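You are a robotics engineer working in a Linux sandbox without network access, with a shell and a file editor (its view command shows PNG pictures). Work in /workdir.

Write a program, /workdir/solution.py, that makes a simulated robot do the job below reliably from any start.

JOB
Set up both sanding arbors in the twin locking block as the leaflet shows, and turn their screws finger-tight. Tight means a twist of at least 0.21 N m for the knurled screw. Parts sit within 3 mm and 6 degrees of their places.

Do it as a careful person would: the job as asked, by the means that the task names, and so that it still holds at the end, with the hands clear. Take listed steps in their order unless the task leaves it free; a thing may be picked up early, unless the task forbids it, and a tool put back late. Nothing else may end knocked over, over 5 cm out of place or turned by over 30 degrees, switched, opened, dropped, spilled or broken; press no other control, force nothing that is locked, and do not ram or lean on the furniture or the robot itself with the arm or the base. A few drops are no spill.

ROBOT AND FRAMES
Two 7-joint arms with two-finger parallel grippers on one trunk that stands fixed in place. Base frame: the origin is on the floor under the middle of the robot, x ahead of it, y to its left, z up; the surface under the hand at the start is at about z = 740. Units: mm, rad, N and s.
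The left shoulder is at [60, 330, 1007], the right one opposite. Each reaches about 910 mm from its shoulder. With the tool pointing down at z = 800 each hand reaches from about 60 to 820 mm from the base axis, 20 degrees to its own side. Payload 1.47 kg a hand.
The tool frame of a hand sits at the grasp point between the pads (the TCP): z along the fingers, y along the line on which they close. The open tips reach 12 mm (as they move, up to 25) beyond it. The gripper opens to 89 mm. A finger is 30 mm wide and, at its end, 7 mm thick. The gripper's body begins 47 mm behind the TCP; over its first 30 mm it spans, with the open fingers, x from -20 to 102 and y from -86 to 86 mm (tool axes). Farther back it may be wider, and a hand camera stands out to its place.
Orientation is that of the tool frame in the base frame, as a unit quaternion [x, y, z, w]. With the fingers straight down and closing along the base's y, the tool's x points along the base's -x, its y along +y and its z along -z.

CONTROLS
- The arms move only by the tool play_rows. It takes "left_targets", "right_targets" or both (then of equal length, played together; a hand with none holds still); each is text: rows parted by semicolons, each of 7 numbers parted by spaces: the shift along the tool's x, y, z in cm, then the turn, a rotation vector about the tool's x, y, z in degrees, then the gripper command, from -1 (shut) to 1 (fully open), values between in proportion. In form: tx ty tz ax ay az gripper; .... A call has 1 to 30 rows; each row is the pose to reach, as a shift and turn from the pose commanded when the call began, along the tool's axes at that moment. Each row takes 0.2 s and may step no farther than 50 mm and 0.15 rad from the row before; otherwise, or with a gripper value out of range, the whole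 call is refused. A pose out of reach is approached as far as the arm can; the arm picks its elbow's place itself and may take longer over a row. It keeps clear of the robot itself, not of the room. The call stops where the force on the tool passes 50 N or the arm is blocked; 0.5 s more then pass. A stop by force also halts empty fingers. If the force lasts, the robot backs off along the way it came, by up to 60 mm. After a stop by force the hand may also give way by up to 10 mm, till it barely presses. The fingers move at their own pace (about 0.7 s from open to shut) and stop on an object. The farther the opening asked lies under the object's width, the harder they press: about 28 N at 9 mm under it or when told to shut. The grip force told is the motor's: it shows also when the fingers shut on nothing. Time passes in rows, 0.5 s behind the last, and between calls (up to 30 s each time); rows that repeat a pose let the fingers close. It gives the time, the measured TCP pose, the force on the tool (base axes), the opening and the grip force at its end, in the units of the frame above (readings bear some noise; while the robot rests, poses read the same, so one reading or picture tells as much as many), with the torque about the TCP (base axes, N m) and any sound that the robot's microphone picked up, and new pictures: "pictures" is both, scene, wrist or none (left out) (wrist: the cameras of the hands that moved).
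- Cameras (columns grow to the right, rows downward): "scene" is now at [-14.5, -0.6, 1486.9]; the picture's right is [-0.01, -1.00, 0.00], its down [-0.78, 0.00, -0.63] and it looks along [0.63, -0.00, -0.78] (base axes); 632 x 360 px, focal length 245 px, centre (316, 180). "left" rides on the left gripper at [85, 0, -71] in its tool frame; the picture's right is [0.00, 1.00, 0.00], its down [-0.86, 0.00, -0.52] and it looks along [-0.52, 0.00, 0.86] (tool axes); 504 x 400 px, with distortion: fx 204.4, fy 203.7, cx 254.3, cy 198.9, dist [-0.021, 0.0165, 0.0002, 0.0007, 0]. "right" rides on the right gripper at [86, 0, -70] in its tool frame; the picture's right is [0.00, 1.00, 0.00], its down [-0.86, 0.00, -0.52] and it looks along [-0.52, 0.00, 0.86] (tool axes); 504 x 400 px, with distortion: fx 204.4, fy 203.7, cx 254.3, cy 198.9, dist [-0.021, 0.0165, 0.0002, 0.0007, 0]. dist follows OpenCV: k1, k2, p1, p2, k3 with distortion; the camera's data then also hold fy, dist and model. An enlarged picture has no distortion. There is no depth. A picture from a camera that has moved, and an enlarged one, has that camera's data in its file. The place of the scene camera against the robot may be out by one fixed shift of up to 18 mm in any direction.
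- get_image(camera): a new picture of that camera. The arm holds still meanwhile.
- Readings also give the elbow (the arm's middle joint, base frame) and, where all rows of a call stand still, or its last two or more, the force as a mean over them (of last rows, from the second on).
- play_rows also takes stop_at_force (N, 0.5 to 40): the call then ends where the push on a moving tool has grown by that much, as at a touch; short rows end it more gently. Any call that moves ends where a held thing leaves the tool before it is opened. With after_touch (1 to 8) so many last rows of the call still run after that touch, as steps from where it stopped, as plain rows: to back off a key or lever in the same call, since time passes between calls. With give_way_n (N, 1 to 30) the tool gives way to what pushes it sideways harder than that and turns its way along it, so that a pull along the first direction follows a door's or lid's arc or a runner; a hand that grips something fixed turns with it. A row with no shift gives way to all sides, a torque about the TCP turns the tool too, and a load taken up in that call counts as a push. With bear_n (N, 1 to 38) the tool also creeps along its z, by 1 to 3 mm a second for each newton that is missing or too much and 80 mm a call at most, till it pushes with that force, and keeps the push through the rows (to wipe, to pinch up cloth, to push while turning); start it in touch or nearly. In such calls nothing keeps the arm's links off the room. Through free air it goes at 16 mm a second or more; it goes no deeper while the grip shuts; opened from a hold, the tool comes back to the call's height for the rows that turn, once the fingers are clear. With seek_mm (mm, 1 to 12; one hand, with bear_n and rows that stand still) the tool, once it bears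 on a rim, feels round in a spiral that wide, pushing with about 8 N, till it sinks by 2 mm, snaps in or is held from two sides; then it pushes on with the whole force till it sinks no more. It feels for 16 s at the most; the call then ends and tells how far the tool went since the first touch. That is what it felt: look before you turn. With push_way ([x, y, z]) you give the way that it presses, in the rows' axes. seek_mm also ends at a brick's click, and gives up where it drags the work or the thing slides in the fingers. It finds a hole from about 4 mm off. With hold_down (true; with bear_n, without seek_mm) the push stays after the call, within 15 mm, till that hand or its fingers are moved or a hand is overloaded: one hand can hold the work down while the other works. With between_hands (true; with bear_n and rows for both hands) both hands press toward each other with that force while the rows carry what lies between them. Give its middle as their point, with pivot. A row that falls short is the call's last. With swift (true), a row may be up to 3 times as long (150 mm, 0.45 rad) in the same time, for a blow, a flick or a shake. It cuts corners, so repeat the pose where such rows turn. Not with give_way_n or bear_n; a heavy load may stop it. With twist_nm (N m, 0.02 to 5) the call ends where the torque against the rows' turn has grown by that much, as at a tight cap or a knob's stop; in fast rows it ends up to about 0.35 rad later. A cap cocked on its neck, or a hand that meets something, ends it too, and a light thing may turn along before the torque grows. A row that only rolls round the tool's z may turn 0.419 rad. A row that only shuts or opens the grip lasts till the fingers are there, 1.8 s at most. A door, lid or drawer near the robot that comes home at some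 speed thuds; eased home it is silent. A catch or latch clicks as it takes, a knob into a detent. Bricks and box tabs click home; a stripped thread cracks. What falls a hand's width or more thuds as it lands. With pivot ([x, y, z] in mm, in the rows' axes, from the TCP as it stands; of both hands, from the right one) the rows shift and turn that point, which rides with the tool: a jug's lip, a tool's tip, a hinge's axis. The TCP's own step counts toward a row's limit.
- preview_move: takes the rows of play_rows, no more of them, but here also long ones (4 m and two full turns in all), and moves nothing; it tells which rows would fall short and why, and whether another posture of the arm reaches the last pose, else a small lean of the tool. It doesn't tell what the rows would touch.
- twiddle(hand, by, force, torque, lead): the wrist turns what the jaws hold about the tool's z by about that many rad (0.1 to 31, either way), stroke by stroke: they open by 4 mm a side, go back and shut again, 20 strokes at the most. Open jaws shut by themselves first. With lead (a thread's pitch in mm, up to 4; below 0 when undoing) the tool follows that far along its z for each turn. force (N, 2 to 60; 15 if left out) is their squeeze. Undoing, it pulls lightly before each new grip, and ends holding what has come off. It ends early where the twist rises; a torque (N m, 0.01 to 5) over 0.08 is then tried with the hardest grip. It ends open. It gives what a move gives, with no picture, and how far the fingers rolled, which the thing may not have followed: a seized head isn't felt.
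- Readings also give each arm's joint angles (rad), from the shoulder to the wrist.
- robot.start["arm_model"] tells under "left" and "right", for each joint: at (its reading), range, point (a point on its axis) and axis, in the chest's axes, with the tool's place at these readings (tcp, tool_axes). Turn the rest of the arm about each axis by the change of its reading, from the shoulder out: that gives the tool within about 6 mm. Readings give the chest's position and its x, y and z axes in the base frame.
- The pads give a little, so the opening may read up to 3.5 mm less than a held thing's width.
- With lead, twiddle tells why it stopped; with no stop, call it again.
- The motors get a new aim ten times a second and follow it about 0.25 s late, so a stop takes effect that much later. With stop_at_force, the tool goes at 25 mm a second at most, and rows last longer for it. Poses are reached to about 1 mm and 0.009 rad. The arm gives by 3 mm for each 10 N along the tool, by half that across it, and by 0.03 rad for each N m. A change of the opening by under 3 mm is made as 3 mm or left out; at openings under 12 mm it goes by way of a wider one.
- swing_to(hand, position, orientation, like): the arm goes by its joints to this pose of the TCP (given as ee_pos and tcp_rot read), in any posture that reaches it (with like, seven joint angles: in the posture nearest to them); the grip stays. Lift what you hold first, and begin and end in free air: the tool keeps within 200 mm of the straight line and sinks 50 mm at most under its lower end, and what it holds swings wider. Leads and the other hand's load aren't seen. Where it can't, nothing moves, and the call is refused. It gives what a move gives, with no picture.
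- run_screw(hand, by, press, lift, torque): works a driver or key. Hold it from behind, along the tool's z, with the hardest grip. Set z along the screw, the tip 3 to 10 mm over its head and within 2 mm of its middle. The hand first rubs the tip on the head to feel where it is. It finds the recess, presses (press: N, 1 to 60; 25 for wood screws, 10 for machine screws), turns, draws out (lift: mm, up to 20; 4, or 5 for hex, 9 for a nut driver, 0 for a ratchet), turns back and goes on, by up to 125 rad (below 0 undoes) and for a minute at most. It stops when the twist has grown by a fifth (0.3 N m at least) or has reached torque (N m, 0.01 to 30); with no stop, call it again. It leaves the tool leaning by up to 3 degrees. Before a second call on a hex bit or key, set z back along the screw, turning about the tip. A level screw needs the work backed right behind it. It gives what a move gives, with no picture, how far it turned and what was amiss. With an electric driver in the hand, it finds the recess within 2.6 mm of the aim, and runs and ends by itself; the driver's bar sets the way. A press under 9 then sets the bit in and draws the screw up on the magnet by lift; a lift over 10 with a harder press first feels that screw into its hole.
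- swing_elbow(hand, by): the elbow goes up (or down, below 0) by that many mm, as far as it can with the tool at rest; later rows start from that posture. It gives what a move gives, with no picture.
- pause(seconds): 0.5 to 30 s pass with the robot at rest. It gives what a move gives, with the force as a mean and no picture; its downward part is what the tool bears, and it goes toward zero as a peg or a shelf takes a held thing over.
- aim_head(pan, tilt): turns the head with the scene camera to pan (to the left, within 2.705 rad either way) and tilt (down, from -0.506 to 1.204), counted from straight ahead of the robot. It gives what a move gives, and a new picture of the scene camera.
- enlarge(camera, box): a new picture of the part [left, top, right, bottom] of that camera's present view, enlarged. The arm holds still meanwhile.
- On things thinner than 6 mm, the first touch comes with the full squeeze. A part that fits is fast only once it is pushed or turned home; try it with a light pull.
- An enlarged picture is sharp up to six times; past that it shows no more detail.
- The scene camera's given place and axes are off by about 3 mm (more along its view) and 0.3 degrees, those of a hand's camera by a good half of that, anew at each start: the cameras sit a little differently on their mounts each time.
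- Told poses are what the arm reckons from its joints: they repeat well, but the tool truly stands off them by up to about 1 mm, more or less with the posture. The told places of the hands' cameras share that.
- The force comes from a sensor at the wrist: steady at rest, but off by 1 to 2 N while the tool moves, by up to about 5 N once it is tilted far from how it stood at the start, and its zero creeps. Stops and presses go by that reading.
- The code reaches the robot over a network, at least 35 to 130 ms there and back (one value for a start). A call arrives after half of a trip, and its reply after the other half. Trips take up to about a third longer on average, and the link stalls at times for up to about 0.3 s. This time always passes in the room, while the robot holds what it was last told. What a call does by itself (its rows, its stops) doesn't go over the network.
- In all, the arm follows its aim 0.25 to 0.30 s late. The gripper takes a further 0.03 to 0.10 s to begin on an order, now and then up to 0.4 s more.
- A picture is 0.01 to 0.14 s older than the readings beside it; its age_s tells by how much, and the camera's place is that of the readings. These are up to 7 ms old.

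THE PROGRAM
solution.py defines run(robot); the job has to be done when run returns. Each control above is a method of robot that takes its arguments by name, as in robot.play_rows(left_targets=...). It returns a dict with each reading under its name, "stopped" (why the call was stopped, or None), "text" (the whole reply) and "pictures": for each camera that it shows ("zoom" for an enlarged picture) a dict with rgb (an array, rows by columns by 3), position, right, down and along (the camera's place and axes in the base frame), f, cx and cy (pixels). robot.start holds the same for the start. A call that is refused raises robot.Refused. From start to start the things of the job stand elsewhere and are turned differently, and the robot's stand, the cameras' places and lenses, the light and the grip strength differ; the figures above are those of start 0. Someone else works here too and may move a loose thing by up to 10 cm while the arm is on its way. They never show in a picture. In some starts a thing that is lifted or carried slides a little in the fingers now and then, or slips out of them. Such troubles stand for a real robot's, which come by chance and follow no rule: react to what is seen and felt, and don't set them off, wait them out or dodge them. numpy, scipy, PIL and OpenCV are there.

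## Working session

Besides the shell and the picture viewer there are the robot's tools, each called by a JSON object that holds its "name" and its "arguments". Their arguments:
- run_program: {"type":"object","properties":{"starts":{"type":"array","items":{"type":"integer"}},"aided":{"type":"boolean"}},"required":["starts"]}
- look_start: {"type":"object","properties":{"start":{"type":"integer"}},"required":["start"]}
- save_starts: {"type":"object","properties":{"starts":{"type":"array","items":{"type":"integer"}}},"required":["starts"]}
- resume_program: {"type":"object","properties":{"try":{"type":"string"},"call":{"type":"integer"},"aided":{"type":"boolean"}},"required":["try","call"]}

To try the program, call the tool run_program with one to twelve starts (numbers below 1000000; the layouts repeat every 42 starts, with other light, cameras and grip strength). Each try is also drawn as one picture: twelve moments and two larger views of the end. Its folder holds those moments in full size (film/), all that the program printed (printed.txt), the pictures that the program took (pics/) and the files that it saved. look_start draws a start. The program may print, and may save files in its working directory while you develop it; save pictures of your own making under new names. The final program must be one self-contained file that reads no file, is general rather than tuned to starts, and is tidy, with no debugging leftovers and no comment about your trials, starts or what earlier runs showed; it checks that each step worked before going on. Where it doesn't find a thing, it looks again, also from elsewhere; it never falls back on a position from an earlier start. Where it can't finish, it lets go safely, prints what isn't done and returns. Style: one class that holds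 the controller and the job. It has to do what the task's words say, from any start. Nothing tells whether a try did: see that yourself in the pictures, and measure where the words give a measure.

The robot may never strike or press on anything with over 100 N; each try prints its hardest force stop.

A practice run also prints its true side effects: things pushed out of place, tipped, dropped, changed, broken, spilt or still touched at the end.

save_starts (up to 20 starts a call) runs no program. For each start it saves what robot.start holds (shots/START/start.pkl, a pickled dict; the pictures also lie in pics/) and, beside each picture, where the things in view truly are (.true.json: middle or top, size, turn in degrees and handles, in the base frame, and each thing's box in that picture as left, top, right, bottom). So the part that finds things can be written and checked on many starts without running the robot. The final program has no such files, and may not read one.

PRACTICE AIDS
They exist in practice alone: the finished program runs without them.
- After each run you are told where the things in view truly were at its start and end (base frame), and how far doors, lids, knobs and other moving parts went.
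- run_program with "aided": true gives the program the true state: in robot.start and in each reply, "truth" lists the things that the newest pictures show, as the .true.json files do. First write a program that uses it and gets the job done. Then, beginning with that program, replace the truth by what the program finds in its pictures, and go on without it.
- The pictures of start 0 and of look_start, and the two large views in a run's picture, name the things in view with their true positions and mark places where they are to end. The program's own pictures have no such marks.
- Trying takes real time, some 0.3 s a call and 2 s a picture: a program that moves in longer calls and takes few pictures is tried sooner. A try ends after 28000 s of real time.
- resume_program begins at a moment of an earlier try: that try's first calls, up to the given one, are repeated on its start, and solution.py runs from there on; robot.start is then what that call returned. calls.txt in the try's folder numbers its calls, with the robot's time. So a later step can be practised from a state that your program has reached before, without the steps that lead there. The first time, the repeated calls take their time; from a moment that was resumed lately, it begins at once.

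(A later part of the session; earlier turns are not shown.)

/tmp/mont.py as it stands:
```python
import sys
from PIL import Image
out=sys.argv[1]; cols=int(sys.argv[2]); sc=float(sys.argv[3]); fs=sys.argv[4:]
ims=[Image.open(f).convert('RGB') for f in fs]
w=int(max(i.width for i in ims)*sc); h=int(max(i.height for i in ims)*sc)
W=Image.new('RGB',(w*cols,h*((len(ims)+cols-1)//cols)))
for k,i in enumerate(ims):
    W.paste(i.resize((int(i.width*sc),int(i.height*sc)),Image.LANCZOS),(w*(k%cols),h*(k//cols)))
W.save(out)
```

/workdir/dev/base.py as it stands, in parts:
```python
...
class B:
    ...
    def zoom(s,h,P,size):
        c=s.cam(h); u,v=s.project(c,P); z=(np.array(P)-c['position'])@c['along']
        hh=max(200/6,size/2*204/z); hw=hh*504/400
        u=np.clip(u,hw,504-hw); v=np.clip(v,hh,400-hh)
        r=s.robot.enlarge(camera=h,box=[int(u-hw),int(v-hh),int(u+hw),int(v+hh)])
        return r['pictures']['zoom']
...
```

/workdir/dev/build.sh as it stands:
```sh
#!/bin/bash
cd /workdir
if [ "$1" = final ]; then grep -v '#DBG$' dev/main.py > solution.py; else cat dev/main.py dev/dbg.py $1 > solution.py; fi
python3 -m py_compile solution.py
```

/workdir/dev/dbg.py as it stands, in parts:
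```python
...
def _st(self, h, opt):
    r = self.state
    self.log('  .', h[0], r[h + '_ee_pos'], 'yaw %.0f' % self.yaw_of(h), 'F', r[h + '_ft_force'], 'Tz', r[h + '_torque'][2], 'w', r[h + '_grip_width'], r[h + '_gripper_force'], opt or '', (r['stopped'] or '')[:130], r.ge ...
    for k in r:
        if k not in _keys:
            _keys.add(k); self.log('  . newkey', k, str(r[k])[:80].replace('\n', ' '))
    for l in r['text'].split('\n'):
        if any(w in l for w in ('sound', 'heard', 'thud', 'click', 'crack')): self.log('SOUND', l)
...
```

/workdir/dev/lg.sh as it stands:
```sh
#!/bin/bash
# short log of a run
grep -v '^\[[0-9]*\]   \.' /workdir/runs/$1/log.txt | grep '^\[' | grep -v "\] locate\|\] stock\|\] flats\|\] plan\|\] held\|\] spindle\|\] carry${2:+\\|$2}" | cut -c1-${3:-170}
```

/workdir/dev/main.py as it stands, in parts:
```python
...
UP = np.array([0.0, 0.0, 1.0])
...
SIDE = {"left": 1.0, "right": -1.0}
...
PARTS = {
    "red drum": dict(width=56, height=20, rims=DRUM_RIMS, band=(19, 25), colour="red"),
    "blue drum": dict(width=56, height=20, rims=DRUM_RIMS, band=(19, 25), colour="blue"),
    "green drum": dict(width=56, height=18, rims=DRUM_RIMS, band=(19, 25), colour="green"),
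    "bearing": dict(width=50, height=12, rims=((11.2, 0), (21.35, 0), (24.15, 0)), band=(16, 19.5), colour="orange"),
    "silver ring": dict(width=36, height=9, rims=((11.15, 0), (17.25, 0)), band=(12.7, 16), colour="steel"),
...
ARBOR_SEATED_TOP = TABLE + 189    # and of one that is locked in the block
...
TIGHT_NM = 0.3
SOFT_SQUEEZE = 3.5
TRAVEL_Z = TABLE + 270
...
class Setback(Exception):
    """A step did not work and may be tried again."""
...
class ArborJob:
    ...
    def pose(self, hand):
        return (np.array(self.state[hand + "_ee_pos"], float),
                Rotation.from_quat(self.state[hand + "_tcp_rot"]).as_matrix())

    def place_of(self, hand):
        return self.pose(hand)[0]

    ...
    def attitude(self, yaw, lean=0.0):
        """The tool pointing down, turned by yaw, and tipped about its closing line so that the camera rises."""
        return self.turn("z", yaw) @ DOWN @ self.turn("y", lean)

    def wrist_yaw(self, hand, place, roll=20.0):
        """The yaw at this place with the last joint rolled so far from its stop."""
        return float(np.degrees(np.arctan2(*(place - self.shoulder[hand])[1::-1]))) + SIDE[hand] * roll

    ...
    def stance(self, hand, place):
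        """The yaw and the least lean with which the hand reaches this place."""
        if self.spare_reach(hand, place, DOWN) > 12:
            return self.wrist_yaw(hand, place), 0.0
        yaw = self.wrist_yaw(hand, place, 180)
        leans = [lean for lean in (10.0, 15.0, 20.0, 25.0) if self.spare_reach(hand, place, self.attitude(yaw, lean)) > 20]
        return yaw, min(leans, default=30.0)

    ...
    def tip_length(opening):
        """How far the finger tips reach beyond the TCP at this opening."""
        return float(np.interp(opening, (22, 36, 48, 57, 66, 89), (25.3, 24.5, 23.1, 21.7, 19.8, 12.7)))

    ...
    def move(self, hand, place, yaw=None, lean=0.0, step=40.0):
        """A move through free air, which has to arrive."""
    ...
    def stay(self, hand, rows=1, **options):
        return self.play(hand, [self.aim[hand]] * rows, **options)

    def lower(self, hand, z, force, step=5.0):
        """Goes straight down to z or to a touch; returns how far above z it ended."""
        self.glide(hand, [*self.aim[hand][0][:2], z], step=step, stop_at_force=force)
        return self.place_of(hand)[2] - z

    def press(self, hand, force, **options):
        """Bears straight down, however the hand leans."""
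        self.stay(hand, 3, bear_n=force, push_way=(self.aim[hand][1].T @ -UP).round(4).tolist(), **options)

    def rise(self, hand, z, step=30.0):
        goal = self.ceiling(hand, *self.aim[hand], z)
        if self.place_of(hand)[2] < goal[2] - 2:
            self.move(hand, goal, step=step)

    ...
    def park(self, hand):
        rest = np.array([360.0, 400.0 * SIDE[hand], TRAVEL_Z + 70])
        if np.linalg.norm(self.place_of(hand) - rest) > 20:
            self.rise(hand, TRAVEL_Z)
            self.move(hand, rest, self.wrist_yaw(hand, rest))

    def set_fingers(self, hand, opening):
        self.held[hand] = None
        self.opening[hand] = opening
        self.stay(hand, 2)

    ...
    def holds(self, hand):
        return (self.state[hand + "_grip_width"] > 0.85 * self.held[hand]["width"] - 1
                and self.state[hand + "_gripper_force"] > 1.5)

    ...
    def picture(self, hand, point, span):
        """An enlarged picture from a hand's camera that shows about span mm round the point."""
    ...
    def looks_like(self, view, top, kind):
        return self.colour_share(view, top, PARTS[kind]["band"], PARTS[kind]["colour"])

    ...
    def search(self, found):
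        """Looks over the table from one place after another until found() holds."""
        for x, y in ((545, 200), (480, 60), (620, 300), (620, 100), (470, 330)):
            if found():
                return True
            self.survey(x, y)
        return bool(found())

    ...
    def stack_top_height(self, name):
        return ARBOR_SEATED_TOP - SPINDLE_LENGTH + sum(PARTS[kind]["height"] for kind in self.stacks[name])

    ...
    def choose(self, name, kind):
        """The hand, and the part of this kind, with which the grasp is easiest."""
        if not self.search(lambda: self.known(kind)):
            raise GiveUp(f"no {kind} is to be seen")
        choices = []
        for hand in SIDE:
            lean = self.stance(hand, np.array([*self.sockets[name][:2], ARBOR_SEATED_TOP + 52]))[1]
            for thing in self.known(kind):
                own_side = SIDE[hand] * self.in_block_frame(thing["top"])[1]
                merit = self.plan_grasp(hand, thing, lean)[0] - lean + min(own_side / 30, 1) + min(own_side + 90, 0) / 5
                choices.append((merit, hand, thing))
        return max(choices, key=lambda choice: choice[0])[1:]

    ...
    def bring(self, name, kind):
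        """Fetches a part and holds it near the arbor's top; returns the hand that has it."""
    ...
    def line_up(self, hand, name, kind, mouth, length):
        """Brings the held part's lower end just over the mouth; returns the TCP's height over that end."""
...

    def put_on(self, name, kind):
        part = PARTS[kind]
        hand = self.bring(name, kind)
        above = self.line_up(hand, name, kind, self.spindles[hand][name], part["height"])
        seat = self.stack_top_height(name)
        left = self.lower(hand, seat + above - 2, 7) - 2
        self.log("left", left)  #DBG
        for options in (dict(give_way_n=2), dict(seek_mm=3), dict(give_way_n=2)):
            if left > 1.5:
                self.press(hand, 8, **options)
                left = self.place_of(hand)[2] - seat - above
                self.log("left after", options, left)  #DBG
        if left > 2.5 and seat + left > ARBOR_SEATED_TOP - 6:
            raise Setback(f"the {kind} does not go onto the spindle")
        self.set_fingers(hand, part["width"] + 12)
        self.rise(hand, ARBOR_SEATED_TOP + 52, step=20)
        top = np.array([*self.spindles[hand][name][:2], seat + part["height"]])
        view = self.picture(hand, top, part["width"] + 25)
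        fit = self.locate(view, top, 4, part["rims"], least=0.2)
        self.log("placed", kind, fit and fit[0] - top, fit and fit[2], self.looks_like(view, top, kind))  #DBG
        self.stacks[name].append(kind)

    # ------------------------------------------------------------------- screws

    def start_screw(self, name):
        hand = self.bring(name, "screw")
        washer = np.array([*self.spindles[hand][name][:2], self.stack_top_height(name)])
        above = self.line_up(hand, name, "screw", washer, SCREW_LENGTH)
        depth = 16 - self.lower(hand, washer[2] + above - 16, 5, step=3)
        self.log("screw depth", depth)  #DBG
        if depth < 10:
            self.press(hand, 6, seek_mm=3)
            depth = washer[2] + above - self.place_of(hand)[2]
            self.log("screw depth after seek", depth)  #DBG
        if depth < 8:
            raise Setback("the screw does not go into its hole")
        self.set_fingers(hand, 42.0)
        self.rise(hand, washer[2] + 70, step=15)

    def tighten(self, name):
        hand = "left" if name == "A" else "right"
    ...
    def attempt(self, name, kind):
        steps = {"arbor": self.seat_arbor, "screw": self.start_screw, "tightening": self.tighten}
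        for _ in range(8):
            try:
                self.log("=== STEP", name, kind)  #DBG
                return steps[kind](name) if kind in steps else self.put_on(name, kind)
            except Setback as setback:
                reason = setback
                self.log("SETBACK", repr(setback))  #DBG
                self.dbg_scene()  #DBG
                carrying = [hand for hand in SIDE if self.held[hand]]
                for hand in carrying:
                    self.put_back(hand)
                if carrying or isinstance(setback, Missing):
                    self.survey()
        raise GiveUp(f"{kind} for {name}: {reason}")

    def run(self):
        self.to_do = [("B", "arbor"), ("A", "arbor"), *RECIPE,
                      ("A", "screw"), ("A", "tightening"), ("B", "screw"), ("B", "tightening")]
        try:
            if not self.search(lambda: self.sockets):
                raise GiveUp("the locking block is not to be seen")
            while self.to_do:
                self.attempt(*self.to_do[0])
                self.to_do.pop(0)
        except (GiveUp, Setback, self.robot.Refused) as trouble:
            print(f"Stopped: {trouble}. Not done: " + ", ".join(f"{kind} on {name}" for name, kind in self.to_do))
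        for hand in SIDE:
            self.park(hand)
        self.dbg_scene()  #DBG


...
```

```bash
cd /workdir && awk '/STEP A bearing/,/STEP B silver/' runs/011_start4/log.txt | tail -n 18| cut -c1-210; awk '/STEP A silver/,/STEP A red/' runs/011_start4/log.txt | tail -n 14| cut -c1-180;  awk '/STEP B silver/,/STEP B blue/' runs/011_start4/log.txt | head -n 40 | tail -n 8| cut -c1-180; cat > dev/pk.sh <<'E'
#!/bin/bash
# pk.sh run scale cols n1 n2 ...: montage of the n-th zoom pictures
r=$1; sc=$2; c=$3; shift 3
ls /workdir/runs/$r/pics/*zoom.png | sort -V > /tmp/l.txt
python3 /tmp/mont.py /tmp/m.png $c $sc $(for n in "$@"; do sed -n "${n}p" /tmp/l.txt; done)
E
chmod +x dev/pk.sh
```

```text
[228] landed off [0.6  0.14 0.3 ]
[230]   . l [599.8, 49.0, 932.0] yaw -7 F [1.4, -0.5, -4.1] Tz 0.01 w 48.4 27.3 {'stop_at_force': 7} stopped in row 10 (left hand): the force on the tool changed by as much as was asked; the commanded pose now 
[230]   . newkey stopped in row 10 (left hand) the force on the tool changed by as much as was asked; the commanded pose now li
[230] left 23.1
[231]   . l [599.7, 49.0, 932.0] yaw -7 F [-2.6, 2.1, 8.5] Tz -0.03 w 48.4 27.3 {'bear_n': 8, 'push_way': [-0.0039, 0.0023, 1.0], 'give_way_n': 2}  
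[231] left after {'give_way_n': 2} 23.1
[248]   . l [600.6, 48.6, 929.4] yaw -7 F [-3.9, 2.3, 6.5] Tz 0.06 w 48.4 27.0 {'bear_n': 8, 'push_way': [-0.001, 0.0028, 1.0], 'seek_mm': 3}  
[248]   . newkey the left tool went since the first touch [1.0, -0.5, -2.7]
[248] left after {'seek_mm': 3} 20.5
[250]   . l [600.1, 49.1, 929.3] yaw -6 F [-2.8, 1.5, 6.6] Tz 0.01 w 48.4 27.4 {'bear_n': 8, 'push_way': [0.0018, -0.0041, 1.0], 'give_way_n': 2}  
[250] left after {'give_way_n': 2} 20.4
[251]   . l [600.2, 49.1, 929.3] yaw -6 F [0.2, -0.1, -0.8] Tz 0.0 w 61.9 0.0   
[253]   . l [599.4, 49.3, 974.6] yaw -6 F [0.3, -0.6, -0.2] Tz -0.01 w 61.9 0.0   
[254]   . l [600.3, 49.6, 980.7] yaw -6 F [0.6, -0.3, -0.8] Tz 0.0 w 61.9 0.0   
[254]   . pic 36 left
[254] locate [599.48  49.26 896.5 ] -> None []
[254] placed bearing None None 0.29
[254] === STEP B silver ring
[364] left 20.5
[365]   . l [600.2, 49.2, 942.6] yaw -8 F [-2.1, 1.0, 7.1] Tz -0.01 w 34.8 27.9 {'bear_n': 8, 'push_way': [0.0081, 0.0015, 1.0], 'give_way_n': 2}  
[365] left after {'give_way_n': 2} 20.5
[382]   . l [600.0, 49.0, 940.5] yaw -8 F [-1.0, 0.6, 5.7] Tz 0.07 w 34.8 28.1 {'bear_n': 8, 'push_way': [0.0074, 0.0015, 1.0], 'seek_mm': 3}  
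[382] left after {'seek_mm': 3} 18.4
[383]   . l [599.9, 48.7, 940.5] yaw -7 F [-1.4, 0.3, 7.2] Tz 0.0 w 34.8 27.5 {'bear_n': 8, 'push_way': [0.0077, 0.0022, 1.0], 'give_way_n': 2}  
[383] left after {'give_way_n': 2} 18.4
[385]   . l [600.0, 48.7, 940.5] yaw -7 F [0.5, -0.7, -0.4] Tz 0.0 w 48.1 0.1   
[386]   . l [598.6, 48.6, 973.6] yaw -7 F [0.5, -0.7, -0.9] Tz -0.03 w 48.1 0.1   
[387]   . l [600.3, 48.7, 980.9] yaw -7 F [0.6, -0.5, -0.6] Tz -0.01 w 48.1 0.0   
[387]   . pic 52 left
[387] locate [599.48  49.26 905.5 ] -> (array([602.76,  49.32, 905.5 ]), array([-0.,  0.,  1.]), 0.10524290543980896) [0.27]
[387] placed silver ring None None 0.46
[387] === STEP A red drum
[289] locate [598.46 -81.65 965.13] -> (array([598.36, -81.67, 965.14]), array([-0., -0.,  1.]), 0.9026925306146344) [0.8, 0.75, 0.67]
[289] held silver ring expected [ 0.9   0.65 15.51] seen [ 1.    0.64 15.49] tilt -0.0 0.9
[289] moved in hand [ 0.1  -0.02 -0.01] 0.07
[290]   . r [599.2, -82.9, 962.3] yaw 5 F [-0.3, 0.8, -1.1] Tz 0.0 w 35.6 28.0   
[290] landed off [0.27 0.21 0.2 ]
[294]   . r [599.2, -82.3, 896.0] yaw 5 F [-1.4, 0.4, 3.5] Tz 0.0 w 35.6 27.7 {'stop_at_force': 7}  
[294] left 0.4
[296]   . r [599.2, -82.4, 895.9] yaw 5 F [0.0, 0.9, -0.2] Tz 0.01 w 47.6 0.0   
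```

```bash
cd /workdir && awk '/STEP A bearing/,/STEP B silver/' runs/011_start4/log.txt | grep "spindle\|held\|locate" | cut -c1-200; dev/pk.sh 011_start4 0.8 3 29 30 34 35 36 52
```

```text
[199] locate [598.55  49.5  929.  ] -> (array([599.48,  49.26, 929.  ]), array([-0.,  0.,  1.]), 0.7572814486920834) [0.73]
[199] spindle left A [599.48  49.26 929.  ]
[212] locate [438.6 145.6 752. ] -> (array([437.92, 145.81, 752.  ]), array([-0., -0.,  1.]), 0.549933208980494) [0.94]
[218] locate [437.99 145.47 752.06] -> (array([436.92, 145.56, 752.59]), array([-0., -0.,  1.]), 0.8557248072077831) [0.92, 0.9, 0.73]
[218] held bearing expected [-0.43  0.   12.4 ] seen [ 0.58  0.35 11.87] tilt -0.12 0.86
[226] locate [598.5   50.04 968.95] -> (array([598.35,  50.05, 969.12]), array([ 0., -0.,  1.]), 0.9301372062828805) [0.85, 0.71, 0.68]
[226] held bearing expected [ 0.58  0.35 11.87] seen [ 0.73  0.35 11.7 ] tilt 0.2 0.93
[254] locate [599.48  49.26 896.5 ] -> None []
```

View /tmp/m.png

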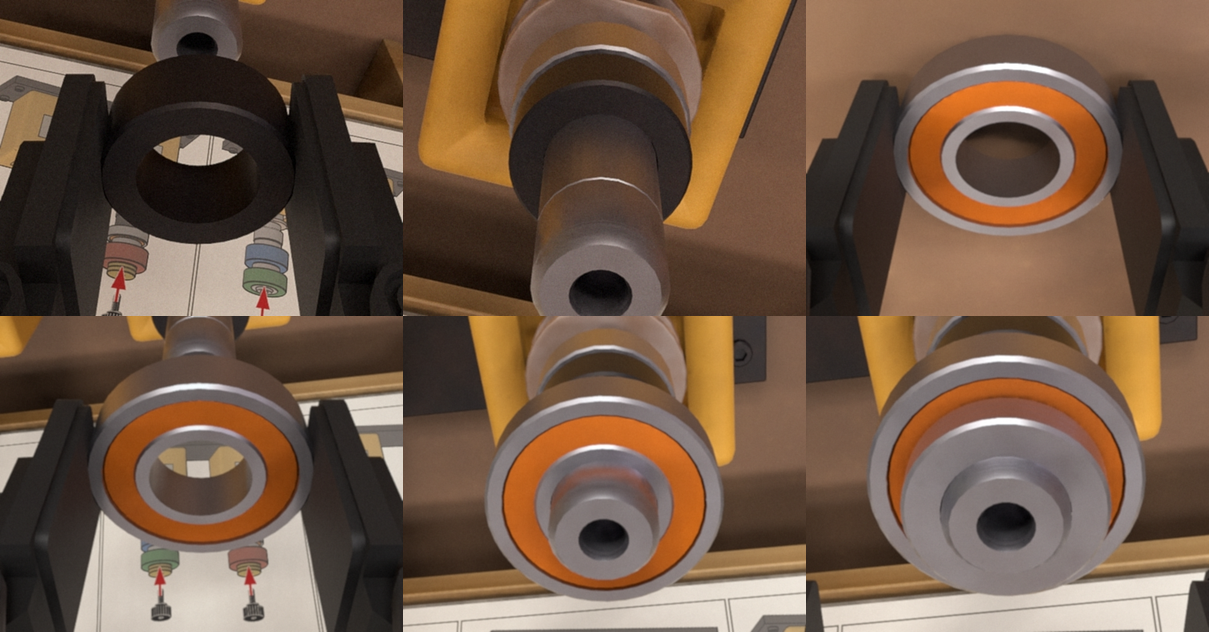

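```bash
cd /workdir && awk '/STEP A bearing/,/STEP B silver/' runs/010_start4/log.txt | tail -n 12| cut -c1-210; grep -n "bearing" runs/008_start4/*.txt | head -5 | cut -c1-300; grep "stopped in row 10 (left" runs/011_start4/log.txt | head -2; tail -n 30 runs/011_start18/log.txt | cut -c1-200 | grep -v "pic\|stock" | head -14; grep -m8 -B3 SETBACK runs/011_start18/log.txt | head -12 | cut -c1-200
```

```text
[233] locate [597.6   49.07 969.91] -> (array([596.71,  49.53, 970.65]), array([-0.,  0.,  1.]), 0.9225595297498835) [0.81, 0.8, 0.6]
[233] held bearing expected [ 0.83  0.   11.4 ] seen [ 1.77  0.33 10.65] tilt -0.26 0.92
[235]   . l [600.1, 49.1, 957.4] yaw -7 F [0.3, -0.2, -1.5] Tz 0.0 w 48.9   
[238]   . l [599.8, 49.0, 908.4] yaw -7 F [-2.1, 0.8, 4.0] Tz -0.02 w 48.4 {'stop_at_force': 7}  
[238] left 1.25
[240]   . l [599.9, 49.0, 908.4] yaw -7 F [0.3, -0.3, -0.5] Tz 0.0 w 61.9   
[242]   . l [600.5, 49.0, 977.5] yaw -7 F [0.3, -0.1, -0.6] Tz -0.01 w 61.9   
[243]   . l [599.8, 48.9, 980.6] yaw -7 F [0.6, -0.4, -0.6] Tz 0.01 w 61.9   
[243]   . pic 36 left
[243] locate [598.64  49.67 896.5 ] -> (array([598.39,  49.43, 898.23]), array([-0.,  0.,  1.]), 0.5786137259823995) [0.61, 0.61, 0.54]
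[243] placed bearing [-0.24 -0.25  1.73] 0.75
[243] === STEP B silver ring
[230]   . l [599.8, 49.0, 932.0] yaw -7 F [1.4, -0.5, -4.1] Tz 0.01 w 48.4 27.3 {'stop_at_force': 7} stopped in row 10 (left hand): the force on the tool changed by as much as was asked; the commanded pose now lies on the row's lin 
[230]   . newkey stopped in row 10 (left hand) the force on the tool changed by as much as was asked; the commanded pose now li
[143]   . r [644.9, -38.6, 1009.0] yaw -18 F [0.0, -0.1, -0.3] Tz 0.0 w 66.0 0.1   
[144]   . r [644.8, -37.5, 1008.3] yaw -16 F [0.0, -0.1, 0.0] Tz 0.0 w 66.0 0.1   
[145]   . r [644.9, -36.4, 1007.6] yaw -14 F [0.1, -0.1, -0.1] Tz -0.01 w 66.0 0.0   
[146]   . r [645.1, -35.2, 1006.4] yaw -12 F [-0.2, 0.1, -0.1] Tz 0.0 w 66.0 0.1   
[146] SETBACK Setback('the right hand did not get where it was sent')
[146] === STEP A black ring
[147]   . r [644.9, -35.3, 1009.8] yaw -12 F [-0.1, -0.3, 0.0] Tz -0.01 w 66.0 0.0   
[148]   . r [644.8, -35.3, 1010.0] yaw -12 F [0.0, -0.2, 0.1] Tz 0.0 w 66.0 0.1   
[149]   . r [644.9, -34.1, 1008.8] yaw -10 F [0.2, -0.4, -0.2] Tz -0.01 w 66.0 0.0   
[150]   . r [644.7, -32.8, 1007.2] yaw -9 F [0.3, 0.1, -0.1] Tz -0.01 w 66.0 0.0   
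[150] SETBACK Setback('the right hand did not get where it was sent')
[150] === STEP A black ring
[151]   . r [644.3, -32.9, 1010.4] yaw -9 F [-0.2, -0.1, -0.5] Tz -0.01 w 66.0 0.1   
[152]   . r [644.0, -32.8, 1008.9] yaw -8 F [-0.1, -0.1, -0.4] Tz 0.0 w 66.0 0.3   
[130]   . newkey right hand out of reach, approached as far as the arm can row 13 (row 13: joint 1 at its end (1 is at the shoulder); short by 8.0 mm and 0
[131]   . r [646.5, -46.5, 1005.6] yaw -31 F [0.1, -0.5, 0.1] Tz -0.01 w 66.0 0.1   
[132]   . r [646.7, -45.0, 1003.5] yaw -29 F [0.2, 0.0, 0.1] Tz 0.0 w 66.0 0.1   
[132] SETBACK Setback('the right hand did not get where it was sent')
--
[135]   . r [646.5, -45.1, 1008.1] yaw -27 F [-0.4, 0.2, -0.1] Tz 0.0 w 66.0 0.0   
[136]   . r [646.3, -43.7, 1007.0] yaw -25 F [-0.3, 0.0, -0.1] Tz 0.0 w 66.0 0.0   
[137]   . r [646.4, -42.8, 1007.0] yaw -24 F [0.2, 0.2, 0.2] Tz -0.01 w 66.0 0.0   
[137] SETBACK Setback('the right hand did not get where it was sent')
--
[140]   . r [645.5, -41.5, 1008.8] yaw -21 F [-0.5, 0.1, 0.0] Tz -0.01 w 66.0 0.2   
[141]   . r [645.9, -40.4, 1008.3] yaw -20 F [-0.2, -0.2, -0.2] Tz 0.0 w 66.0 0.0   
```

```bash
cd /workdir && awk '/^\[40[0-9]\]/,/^\[467\]/' runs/011_start4/log.txt | grep -v "locate\|stock\|pic\|newkey" | awk 'NR<22 || (NR>32 && NR<42)' | cut -c1-150; head -n 8 runs/011_start18/calls.txt | cut -c1-200; grep -h "joint 1 at" runs/011_start18/log.txt | head -1; ls runs/011_start18
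```

```text
[401]   . r [439.1, -319.3, 764.8] yaw -18 F [0.0, 1.2, -0.2] Tz -0.01 w 69.9 0.0 {'stop_at_force': 6}  
[403]   . r [439.0, -319.4, 763.6] yaw -18 F [-0.7, 1.0, 0.0] Tz 0.02 w 53.6 2.4  stopped in row 2 (right hand): the held thing left the tool; the com
[403] grasp 56 53.6 2.4
[404]   . r [439.1, -319.4, 763.6] yaw -18 F [0.2, 0.8, -0.4] Tz -0.01 w 53.6 2.7   
[404] held red drum expected [-0.02 -0.    3.6 ] seen [-0.1   0.61  3.16] tilt -0.61 0.98
[408]   . r [438.8, -318.9, 995.3] yaw -18 F [0.1, 0.9, -1.5] Tz -0.01 w 53.6 2.3   
[408]   . l [600.0, 48.7, 1009.7] yaw -7 F [0.3, -0.6, -1.2] Tz -0.02 w 48.1 0.0   
[412]   . l [359.6, 399.9, 1079.8] yaw 33 F [1.1, -0.7, -0.7] Tz -0.01 w 48.1 0.1   
[415]   . r [598.7, 49.4, 994.0] yaw 15 F [0.0, 0.8, -1.4] Tz -0.01 w 53.6 2.2   
[416]   . r [598.6, 49.3, 980.4] yaw 15 F [0.4, 0.7, -1.1] Tz 0.0 w 53.6 2.5   
[417]   . r [598.5, 49.3, 981.3] yaw 15 F [0.3, 0.7, -1.0] Tz -0.01 w 53.6 2.3   
[417] held red drum expected [-0.1   0.61  3.16] seen [-0.1   0.64  3.21] tilt -0.66 0.94
[417] moved in hand [-0.01  0.04  0.06] -0.05
[419]   . r [598.9, 49.2, 960.3] yaw 15 F [-0.1, 1.1, -0.7] Tz 0.0 w 53.6 3.2   
[419] landed off [-0.22  0.17  0.7 ]
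[421]   . r [599.5, 49.0, 941.8] yaw 15 F [0.2, 0.9, -0.9] Tz -0.01 w 54.1 3.2 {'stop_at_force': 7} stopped in row 8 (right hand): the force on the to
[421] left 12.7
[422]   . r [599.8, 49.4, 935.8] yaw 15 F [-0.3, 0.4, 3.7] Tz 0.01 w 54.1 3.0 {'bear_n': 8, 'push_way': [-0.0008, 0.0059, 1.0], 'give_way_n': 2}  
[422] left after {'give_way_n': 2} 6.7
[426]   . r [598.7, 49.2, 917.0] yaw 15 F [0.0, 0.7, -0.7] Tz 0.0 w 53.3 1.4 {'bear_n': 8, 'push_way': [0.0057, 0.0028, 1.0], 'seek_mm': 3} stopped in
[426] SETBACK Missing('it slipped out of the fingers')
[452]   . r [408.1, -403.6, 804.9] yaw -32 F [0.2, 0.9, -0.5] Tz -0.01 w 69.9 0.0   
[455]   . r [407.9, -403.2, 764.7] yaw -32 F [0.2, 0.3, -0.5] Tz -0.01 w 69.9 0.1 {'stop_at_force': 6}  
[457]   . r [408.0, -403.3, 765.0] yaw -32 F [0.3, 0.8, 0.3] Tz -0.02 w 53.3 7.0  stopped in row 2 (right hand): the held thing left the tool; the com
[457] grasp 56 53.3 7.0
[458]   . r [408.0, -403.3, 765.1] yaw -32 F [0.0, 0.5, 0.0] Tz 0.0 w 53.6 0.9  stopped in row 1 (right hand): the held thing left the tool; the comma
[458] SETBACK Missing('it slipped out of the fingers')
[460]   . l [519.6, 199.4, 1100.0] yaw 4 F [0.6, -0.6, -1.0] Tz -0.01 w 88.4 0.1   
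[463]   . r [408.2, -403.7, 1010.2] yaw -32 F [0.0, 0.5, -1.1] Tz -0.01 w 53.3 2.9   
[466]   . r [520.1, -200.3, 1099.5] yaw -4 F [-0.1, 0.5, -0.8] Tz 0.01 w 88.9 0.0   thud
1 1.8 s play_rows
2 1.9 s enlarge
3 4.1 s play_rows
4 4.1 s enlarge
5 10.1 s play_rows
6 10.9 s play_rows
7 11.0 s enlarge
8 12.1 s play_rows
[130]   . newkey right hand out of reach, approached as far as the arm can row 13 (row 13: joint 1 at its end (1 is at the shoulder); short by 8.0 mm and 0
calls.txt
film
film.png
log.txt
pics
printed.txt
solution.py
```

```bash
cd /workdir
python3 - <<'E'
s=open('dev/main.py').read()
def sub(a,b,new):
    global s
    i=s.index(a); j=s.index(b,i) if b else len(s)
    s=s[:i]+new+s[j:]
def rep(a,b):
    global s
    assert a in s,a
    s=s.replace(a,b)
rep("SOFT_SQUEEZE = 3.5","SOFT_SQUEEZE = 5.0")
rep('''                and self.state[hand + "_gripper_force"] > 1.5)''','''                and self.state[hand + "_gripper_force"] > 0.8)''')
rep('''    def set_fingers(''','''    def is_tangled(self, hand, limit):
        """Whether the first joint has strayed from the way that the arm points, toward its stop."""
        pointing = -SIDE[hand] * np.radians(self.wrist_yaw(hand, self.place_of(hand), 0))
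        return abs(self.state[hand + "_joint angles"][0] - pointing) > limit

    def untangle(self, hand):
        """Away from the bench, swings the arm into its plain posture."""
        self.park(hand)
        place, rot = self.pose(hand)
        angles = self.state[hand + "_joint angles"]
        plain = [-SIDE[hand] * np.radians(self.wrist_yaw(hand, place, 0)), -0.4, 0.0, 2.2, 0.0, 1.4, angles[6]]
        self.state = self.robot.swing_to(hand=hand, position=place.tolist(), like=[float(angle) for angle in plain],
                                         orientation=Rotation.from_matrix(rot).as_quat().tolist())
        self.aim[hand] = self.pose(hand)
        self.log("UNTANGLE", hand, angles, self.state[hand + "_joint angles"])  #DBG

    def set_fingers(''')
rep('''            if not self.search(lambda: self.sockets):''','''            for hand in SIDE:
                self.untangle(hand)
            if not self.search(lambda: self.sockets):''')
rep('''                self.log("=== STEP", name, kind)  #DBG
''','''                self.log("=== STEP", name, kind)  #DBG
                for hand in SIDE:
                    if self.is_tangled(hand, 1.5):
                        self.untangle(hand)
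''')
sub('    def put_on','    # ------------------------------------------------------------------- screws','''    def put_on(self, name, kind):
        part = PARTS[kind]
        hand = self.bring(name, kind)
        above = self.line_up(hand, name, kind, self.spindles[hand][name], part["height"])
        seat = self.stack_top_height(name)
        entered = max(seat + 1.5, ARBOR_SEATED_TOP - 7)
        self.lower(hand, seat + above - 1.5, 7)
        self.log("left", self.place_of(hand)[2] - above - seat)  #DBG
        for _ in range(2):
            if self.place_of(hand)[2] - above > entered:
                self.press(hand, 7, seek_mm=3)
                self.log("left after seek", self.place_of(hand)[2] - above - seat)  #DBG
        if self.place_of(hand)[2] - above > entered + 1:
            raise Setback(f"the {kind} does not go onto the spindle")
        if self.place_of(hand)[2] - above > seat + 2:
            self.lower(hand, seat + above - 1.5, 16, step=3)
            self.log("left after push", self.place_of(hand)[2] - above - seat)  #DBG
        bottom = self.place_of(hand)[2] - above
        self.set_fingers(hand, part["width"] + 12)
        self.press_home(hand, name, kind, max(bottom, seat) + part["height"])
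        self.stacks[name].append(kind)

    def press_home(self, hand, name, kind, highest):
        """Sets the finger tips on the newest part, either side of the spindle, and feels that it is down."""
        spindle = self.spindles[hand][name]
        top = np.array([*spindle[:2], self.stack_top_height(name) + PARTS[kind]["height"]])
        self.rise(hand, ARBOR_SEATED_TOP + 52, step=20)
        yaw, lean = self.stance(hand, spindle + 52 * UP)
        self.opening[hand] = 27.0
        rot = self.attitude(yaw, lean)
        tip = self.tip_length(27.0)
        tips = np.array([*(tip * rot[:2, 2]), tip * rot[2, 2] - 15 * abs(rot[2, 0])])
        self.move(hand, spindle + 16 * UP - tips, yaw, lean, step=20)
        self.stay(hand)
        self.lower(hand, top[2] - tips[2] - 3, 5)
        gap = self.place_of(hand)[2] + tips[2] - top[2]
        self.log("touch", kind, gap, self.state[hand + "_ft_force"])  #DBG
        for force in (12, 24, 38):
            if gap > 1.0:
                self.press(hand, force)
                gap = self.place_of(hand)[2] + tips[2] - top[2]
                self.log("pressed", force, gap)  #DBG
        self.rise(hand, ARBOR_SEATED_TOP + 52, step=20)
        self.set_fingers(hand, 66.0)
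        view = self.picture(hand, top, PARTS[kind]["width"] + 25)
        self.log("placed", kind, self.looks_like(view, top, kind))  #DBG

''')
open('dev/main.py','w').write(s)
d=open('dev/dbg.py').read()
d=d.replace("opt or '', ","'j', np.round(r[h + '_joint angles'], 1).tolist(), opt or '', ")
open('dev/dbg.py','w').write(d)
E
dev/build.sh
```

```text
(no output)
```

{"name": "run_program", "arguments": {"starts": [4,18,9]}}

```text
start 4: the program ran to its end; ended at 920 s after 507 calls; force stops 0; side effects: none; picture: runs/012_start4/film.png
truly, at the start (base frame, mm): long arbor middle [499.0, 245.0, 835.0], turned -78.0 degrees; black distance ring middle [491.0, -82.0, 747.0], turned 108.0 degrees; guide bearing middle [437.0, 145.0, 746.0], turned 87.0 degrees; silver distance ring middle [496.0, -158.0, 744.0], turned 68.0 degrees; red sanding drum middle [438.0, -320.0, 750.0], turned 59.0 degrees; cup washer middle [512.0, 106.0, 745.0], turned 57.0 degrees; long arbor middle [587.0, 263.0, 835.0], turned -53.0 degrees; silver distance ring middle [437.0, 37.0, 744.0], turned 62.0 degrees; blue sanding drum middle [424.0, -178.0, 750.0], turned 101.0 degrees; silver distance ring middle [418.0, -33.0, 744.0], turned 110.0 degrees; green polishing drum middle [571.0, -324.0, 749.0], turned 80.0 degrees; cup washer middle [498.0, -12.0, 745.0], turned 99.0 degrees; knurled screw middle [593.0, -189.0, 764.0], turned 90.0 degrees; knurled screw middle [593.0, -249.0, 764.0], turned 90.0 degrees; screw stand middle [593.0, -219.0, 753.0], turned -90.0 degrees; arbor stand middle [543.0, 254.0, 780.0], turned -78.0 degrees
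truly, at the end (base frame, mm): long arbor middle [599.0, -83.0, 843.0], turned -89.0 degrees; black distance ring middle [598.0, 50.0, 877.0], turned 112.0 degrees; guide bearing middle [598.0, 49.0, 891.0], turned 66.0 degrees; silver distance ring middle [599.0, -83.0, 874.0], turned 71.0 degrees; red sanding drum middle [598.0, 50.0, 916.0], turned 90.0 degrees; cup washer middle [606.0, -72.0, 933.0], turned 105.0 degrees; long arbor middle [598.0, 49.0, 843.0], turned -92.0 degrees; silver distance ring middle [598.0, 50.0, 901.0], turned 70.0 degrees; blue sanding drum middle [599.0, -83.0, 889.0], turned 102.0 degrees; silver distance ring middle [599.0, -83.0, 903.0], turned 93.0 degrees; green polishing drum middle [598.0, -83.0, 917.0], turned 141.0 degrees; cup washer middle [598.0, 50.0, 931.0], turned 103.0 degrees; knurled screw middle [593.0, -189.0, 764.0], turned 90.0 degrees; knurled screw middle [598.0, 49.0, 934.0], turned 83.0 degrees; brown mailer left inner wall middle [348.0, -524.0, 741.0], turned to 0.0 degrees (shut 90.0, open 0.0); left sprung finger middle [537.0, 620.0, 849.0], turned to -0.0 degrees (shut 0.0, open 16.0)
truly, parts that move: left sprung finger turns from 0 (shut) to 16 (open) degrees: -0 at the start, -0 to -0 on the way, -0 at the end; brown mailer left inner wall turns from 90 (shut) to 0 (open) degrees: 0 at the start, 0 to 0 on the way, 0 at the end; brown mailer left wall top turns from 90 (shut) to 0 (open) degrees: 0 at the start, 0 to 0 on the way, 0 at the end; brown mailer left lid wing turns from 90 (shut) to 0 (open) degrees: 0 at the start, 0 to 0 on the way, 0 at the end
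Stopped: screw for B: the top of arbor B is not to be seen. Not done: screw on B, tightening on B

start 18: the program ran to its end; ended at 711 s after 415 calls; force stops 0; side effects: none; picture: runs/012_start18/film.png
truly, at the start (base frame, mm): long arbor middle [498.0, 213.0, 835.0], turned -81.0 degrees; black distance ring middle [569.0, -138.0, 747.0], turned 88.0 degrees; guide bearing middle [495.0, 86.0, 746.0], turned 112.0 degrees; silver distance ring middle [499.0, -167.0, 744.0], turned 103.0 degrees; red sanding drum middle [524.0, -389.0, 750.0], turned 90.0 degrees; cup washer middle [605.0, 106.0, 745.0], turned 89.0 degrees; long arbor middle [587.0, 228.0, 835.0], turned -56.0 degrees; silver distance ring middle [467.0, -10.0, 744.0], turned 117.0 degrees; blue sanding drum middle [482.0, -245.0, 750.0], turned 103.0 degrees; silver distance ring middle [558.0, 5.0, 744.0], turned 76.0 degrees; green polishing drum middle [588.0, -263.0, 749.0], turned 99.0 degrees; cup washer middle [553.0, -67.0, 745.0], turned 124.0 degrees; knurled screw middle [711.0, -278.0, 764.0], turned 94.0 degrees; knurled screw middle [715.0, -338.0, 764.0], turned 94.0 degrees; arbor stand middle [542.0, 221.0, 780.0], turned -81.0 degrees; scrap tray middle [568.0, 423.0, 755.0], turned -90.0 degrees
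truly, at the end (base frame, mm): long arbor middle [648.0, 0.0, 843.0], turned -86.0 degrees; black distance ring middle [648.0, 0.0, 877.0], turned 97.0 degrees; guide bearing middle [648.0, 0.0, 891.0], turned 120.0 degrees; silver distance ring middle [648.0, -133.0, 874.0], turned 108.0 degrees; red sanding drum middle [648.0, 0.0, 916.0], turned 127.0 degrees; cup washer middle [605.0, 106.0, 745.0], turned 89.0 degrees; long arbor middle [647.0, -133.0, 843.0], turned -90.0 degrees; silver distance ring middle [648.0, 0.0, 901.0], turned 136.0 degrees; blue sanding drum middle [647.0, -133.0, 889.0], turned 108.0 degrees; silver distance ring middle [558.0, 5.0, 744.0], turned 76.0 degrees; green polishing drum middle [588.0, -263.0, 749.0], turned 99.0 degrees; cup washer middle [553.0, -67.0, 745.0], turned 124.0 degrees; knurled screw middle [711.0, -278.0, 764.0], turned 94.0 degrees; knurled screw middle [715.0, -338.0, 764.0], turned 94.0 degrees; left sprung finger middle [587.0, 570.0, 849.0], turned to -0.0 degrees (shut 0.0, open 16.0); brown mailer left inner wall middle [398.0, -574.0, 741.0], turned to 0.0 degrees (shut 90.0, open 0.0)
truly, parts that move: left sprung finger turns from 0 (shut) to 16 (open) degrees: -0 at the start, -0 to -0 on the way, -0 at the end; right sprung finger turns from 0 (shut) to 16 (open) degrees: -0 at the start, -0 to -0 on the way, -0 at the end; brown mailer left inner wall turns from 90 (shut) to 0 (open) degrees: 0 at the start, 0 to 0 on the way, 0 at the end
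Stopped: silver ring for B: the silver ring is no longer there. Not done: silver ring on B, green drum on B, washer on A, washer on B, screw on A, tightening on A, screw on B, tightening on B

start 9: the program ran to its end; ended at 1051 s after 508 calls; force stops 0; side effects: none; picture: runs/012_start9/film.png
truly, at the start (base frame, mm): long arbor middle [501.0, 274.0, 835.0], turned -104.0 degrees; black distance ring middle [489.0, -82.0, 747.0], turned 102.0 degrees; guide bearing middle [447.0, 148.0, 746.0], turned 105.0 degrees; silver distance ring middle [571.0, -198.0, 744.0], turned 95.0 degrees; red sanding drum middle [420.0, -300.0, 750.0], turned 82.0 degrees; cup washer middle [518.0, 110.0, 745.0], turned 87.0 degrees; long arbor middle [588.0, 252.0, 835.0], turned -79.0 degrees; silver distance ring middle [450.0, 48.0, 744.0], turned 95.0 degrees; blue sanding drum middle [443.0, -210.0, 750.0], turned 77.0 degrees; silver distance ring middle [404.0, -63.0, 744.0], turned 93.0 degrees; green polishing drum middle [540.0, -318.0, 749.0], turned 106.0 degrees; cup washer middle [485.0, -17.0, 745.0], turned 76.0 degrees; knurled screw middle [702.0, -276.0, 764.0], turned 84.0 degrees; knurled screw middle [696.0, -336.0, 764.0], turned 84.0 degrees; arbor stand middle [544.0, 263.0, 780.0], turned -104.0 degrees; scrap tray middle [518.0, 473.0, 755.0], turned -90.0 degrees
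truly, at the end (base frame, mm): long arbor middle [598.0, 49.0, 843.0], turned -93.0 degrees; black distance ring middle [598.0, 49.0, 877.0], turned 104.0 degrees; guide bearing middle [598.0, 49.0, 891.0], turned 20.0 degrees; silver distance ring middle [598.0, -82.0, 903.0], turned 135.0 degrees; red sanding drum middle [598.0, 49.0, 916.0], turned 109.0 degrees; cup washer middle [598.0, -82.0, 931.0], turned 116.0 degrees; long arbor middle [598.0, -82.0, 843.0], turned -92.0 degrees; silver distance ring middle [598.0, 49.0, 901.0], turned 99.0 degrees; blue sanding drum middle [599.0, -82.0, 889.0], turned 80.0 degrees; silver distance ring middle [599.0, -82.0, 874.0], turned 76.0 degrees; green polishing drum middle [598.0, -82.0, 917.0], turned 124.0 degrees; cup washer middle [598.0, 49.0, 931.0], turned 70.0 degrees; knurled screw middle [598.0, -82.0, 934.0], turned 114.0 degrees; knurled screw middle [598.0, 49.0, 934.0], turned 72.0 degrees; brown mailer left inner wall middle [348.0, -524.0, 741.0], turned to 0.0 degrees (shut 90.0, open 0.0); left sprung finger middle [537.0, 620.0, 849.0], turned to -0.0 degrees (shut 0.0, open 16.0)
truly, parts that move: left sprung finger turns from 0 (shut) to 16 (open) degrees: -0 at the start, -0 to -0 on the way, -0 at the end; brown mailer left inner wall turns from 90 (shut) to 0 (open) degrees: 0 at the start, 0 to 0 on the way, 0 at the end; brown mailer left wall top turns from 90 (shut) to 0 (open) degrees: 0 at the start, 0 to 0 on the way, 0 at the end; brown mailer left lid wing turns from 90 (shut) to 0 (open) degrees: 0 at the start, 0 to 0 on the way, 0 at the end
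```

```bash
cd /workdir; dev/lg.sh 012_start18 'landed\|moved in\|=== \|calib'
```

```text
[3] UNTANGLE left [0.368, -0.653, -0.415, 2.234, -0.25, 1.517, -2.519] [-0.065, -0.586, -0.117, 2.243, -0.066, 1.478, -2.721]
[8] UNTANGLE right [0.927, -0.892, -0.702, 2.199, -0.529, 1.686, -2.19] [0.171, -0.609, -0.281, 2.238, -0.166, 1.497, -2.615]
[58] grasp 22 22.0 27.5
[65] arbor in hand [-0.48  0.96 26.92] [-0.    0.01  1.  ]
[71] arbor left 0.52
[77] arbor seated [-0.2   0.43 -0.17]
[93] grasp 22 22.0 27.6
[100] arbor in hand [-0.62 -1.   26.56] [-0. -0.  1.]
[107] arbor left 0.36
[113] arbor seated [ 0.42  0.81 -0.68]
[156] grasp 36 36.0 27.5
[169] left -0.43
[178] touch black ring 0.49 [-1.1, -0.4, 4.4]
[182] placed black ring 0.67
[208] grasp 50 49.6 27.9
[221] left 0.6
[230] touch bearing 0.19 [-0.7, 0.9, 4.4]
[234] placed bearing 0.75
[261] grasp 36 35.6 28.1
[275] left 0.3
[285] touch silver ring 0.39 [-0.6, 0.2, 0.7]
[288] placed silver ring 0.75
[304] grasp 56 53.2 9.6
[316] left 50.3
[328] left after seek 37.7
[332] left after push 0.0
[341] touch blue drum 0.49 [-0.4, 0.0, 0.7]
[344] placed blue drum 0.79
[365] grasp 36 34.8 28.0
[368] SOUND heard: thud
[368] SETBACK Missing('it slipped out of the fingers')
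[396] grasp 36 34.8 28.5
[408] left 0.7
[416] touch silver ring 0.09 [-1.2, 0.4, 4.2]
[420] placed silver ring 0.88
[435] grasp 56 53.6 11.4
[451] left 20.2
[470] left after seek -0.2
[479] touch red drum 0.49 [-0.8, -0.3, 0.8]
[482] placed red drum 1.0
[492] SETBACK Missing('the silver ring is no longer there')
[521] SETBACK Missing('the silver ring is no longer there')
[548] SETBACK Missing('the silver ring is no longer there')
[575] SETBACK Missing('the silver ring is no longer there')
[602] SETBACK Missing('the silver ring is no longer there')
[629] SETBACK Missing('the silver ring is no longer there')
[658] SETBACK Missing('the silver ring is no longer there')
[677] UNTANGLE right [0.939, -0.908, -0.703, 2.203, -0.539, 1.688, -2.182] [0.171, -0.611, -0.279, 2.239, -0.162, 1.496, -2.616]
[691] SETBACK Missing('the silver ring is no longer there')
```

```bash
cd /workdir; awk '/STEP B washer/,/STEP A screw/' runs/012_start4/log.txt | tail -n 26 | sed 's/ j \[[^]]*\]//' | cut -c1-170; echo; awk '/^\[48[2-9]\]/,/SETBACK/' runs/012_start18/log.txt | grep "pic\|locate\|plan\|stock" | cut -c1-250; awk '/^\[365\]/,/^\[385\]/' runs/012_start18/log.txt | sed 's/ j \[[^]]*\]//' | head -12| cut -c1-250; dev/lg.sh 012_start9 'landed\|moved in\|=== \|calib\|grasp\|placed' | tail -n 32
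```

```text
[636]   . r [599.4, -83.3, 980.6] yaw 5 F [0.0, 0.5, -1.2] Tz -0.01 w 33.3 28.1   
[636]   . pic 76 right
[636] locate [599.16 -82.81 965.99] -> (array([599.12, -82.84, 966.  ]), array([-0., -0.,  1.]), 0.8993700348461667) [0.78, 0.74, 0.67]
[636] held washer expected [ 0.32  0.74 14.55] seen [ 0.37  0.71 14.54] tilt -0.18 0.9
[636] moved in hand [ 0.04 -0.03 -0.  ] -0.28
[637]   . r [598.8, -83.4, 962.3] yaw 5 F [0.3, 0.7, -0.6] Tz -0.01 w 33.3 28.0   
[637] landed off [-0.06 -0.16  0.2 ]
[639]   . r [598.7, -82.9, 952.2] yaw 5 F [-1.2, 0.4, 2.6] Tz 0.0 w 33.3 28.4 {'stop_at_force': 7}  
[639] left 0.6
[640]   . r [598.8, -82.8, 949.4] yaw 5 F [-0.2, 0.7, -0.5] Tz -0.01 w 45.5 0.0   
[641]   . r [599.0, -83.3, 980.5] yaw 5 F [0.0, 0.8, -0.7] Tz -0.01 w 45.5 0.1   
[643]   . r [599.7, -82.6, 969.4] yaw 5 F [0.0, 0.5, -0.3] Tz -0.01 w 26.5 0.1   
[643]   . r [599.7, -82.6, 969.5] yaw 5 F [0.1, 0.5, -0.3] Tz -0.01 w 26.5 0.0   
[645]   . r [600.3, -82.4, 962.7] yaw 5 F [-1.2, 0.0, 3.6] Tz 0.01 w 26.5 0.1 {'stop_at_force': 5} stopped in row 6 (right hand): the force on the tool changed by as much
[645]   . newkey stopped in row 6 (right hand) the force on the tool changed by as much as was asked; the commanded pose now li
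[645] touch washer 2.19 [-1.2, 0.0, 3.6]
[647]   . r [599.8, -80.1, 961.7] yaw 5 F [-1.1, 2.8, 9.1] Tz -0.01 w 27.6 1.3 {'bear_n': 12, 'push_way': [0.0021, -0.0019, 1.0]}  
[647] pressed 12 1.19
[649]   . r [601.3, -81.1, 953.4] yaw 5 F [-2.0, 0.7, 13.7] Tz -0.03 w 29.9 2.5 {'bear_n': 24, 'push_way': [0.0084, -0.0097, 0.9999]}  
[649] pressed 24 -7.11
[650]   . r [599.5, -83.0, 969.9] yaw 5 F [0.1, 0.4, -0.7] Tz -0.01 w 27.3 0.1   
[651]   . r [600.8, -80.5, 981.4] yaw 5 F [0.3, 0.9, -0.8] Tz -0.02 w 26.8 0.0   
[652]   . r [601.8, -80.5, 981.8] yaw 5 F [-0.2, 0.7, -0.6] Tz -0.01 w 66.0 0.1   
[652]   . pic 77 right
[652] placed washer 0.58
[652] === STEP A screw

[482]   . pic 59 right
[485]   . pic 60 right
[485] stock [('silver ring', [557.0, 6.0], 0.99), ('washer', [552.0, -66.0], 0.98), ('washer', [603.0, 108.0], 0.98)]
[485] plan silver ring right 1.43 -5.96 0.0 50
[492]   . pic 61 right
[492] locate [557.    5.6 749. ] -> (array([556.91,   6.05, 749.  ]), array([-0.,  0.,  1.]), 0.6933098897958795) [0.93, 0.43]
[365]   . l [466.0, -9.8, 765.7] yaw -20 F [0.2, 0.3, 0.5] Tz 0.01 w 34.8 28.0   
[365] grasp 36 34.8 28.0
[366]   . l [466.0, -9.8, 765.7] yaw -20 F [0.3, 0.2, 0.5] Tz 0.01 w 34.8 28.1   
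[366]   . pic 46 left
[366] locate [466.06 -10.51 748.95] -> (array([465.41,  -9.95, 750.26]), array([-0.,  0.,  1.]), 0.9895833333333334) [0.92, 0.92, 0.8]
[366] held silver ring expected [-0.39 -0.   16.7 ] seen [ 0.4   0.3  15.39] tilt -0.22 0.99
[368]   . l [465.9, -9.8, 969.5] yaw -20 F [0.0, 0.3, 0.3] Tz 0.01 w 0.0 19.8  stopped in row 11 (left hand): the held thing left the tool; the commanded pose is now the measured one thud
[368]   . newkey heard thud
[368]   . newkey stopped in row 11 (left hand) the held thing left the tool; the commanded pose is now the measured one
[368] SOUND heard: thud
[368] SETBACK Missing('it slipped out of the fingers')
[370]   . l [465.5, -10.3, 1009.8] yaw -20 F [0.1, 0.3, 0.1] Tz 0.01 w 0.0 19.9   
[354] touch blue drum -0.01 [0.2, 0.4, 0.9]
[388] left 3.3
[389] left after push 3.2
[398] touch silver ring 3.59 [-0.2, 0.4, 0.5]
[399] pressed 12 3.49
[401] pressed 24 0.39
[436] left -0.4
[443] touch red drum -0.01 [-0.5, 0.0, 4.1]
[474] left 0.4
[482] touch silver ring 0.09 [0.2, 0.3, 1.6]
[513] left 15.0
[531] left after seek -0.4
[539] touch green drum 0.29 [0.7, 0.8, 1.1]
[567] left 0.4
[573] touch washer -0.21 [-0.5, -0.4, 4.5]
[603] left 0.6
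[608] touch washer 0.19 [0.3, 0.2, 1.4]
[646] screw depth 12.3
[658] screw top [-0.82 -0.78 25.87]
[723] TWIDDLE 17.28 7 None
[729] screw top [-0.44 -1.01 22.17]
[794] TWIDDLE 17.28 7 None
[800] screw top [-0.42 -0.52 17.86]
[829] TWIDDLE 3.09 4 the twist at the wrist rose to the torque asked for
[833] screw top [-0.76 -1.15 18.35]
[873] screw depth -0.16
[881] screw depth after seek 12.64
[888] screw top [-0.6   0.43 25.13]
[954] TWIDDLE 20.07 7 None
[966] screw top [ 0.31  0.31 20.52]
[1039] TWIDDLE 17.82 8 the twist at the wrist rose to the torque asked for
[1046] screw top [ 0.1   0.67 16.7 ]
```

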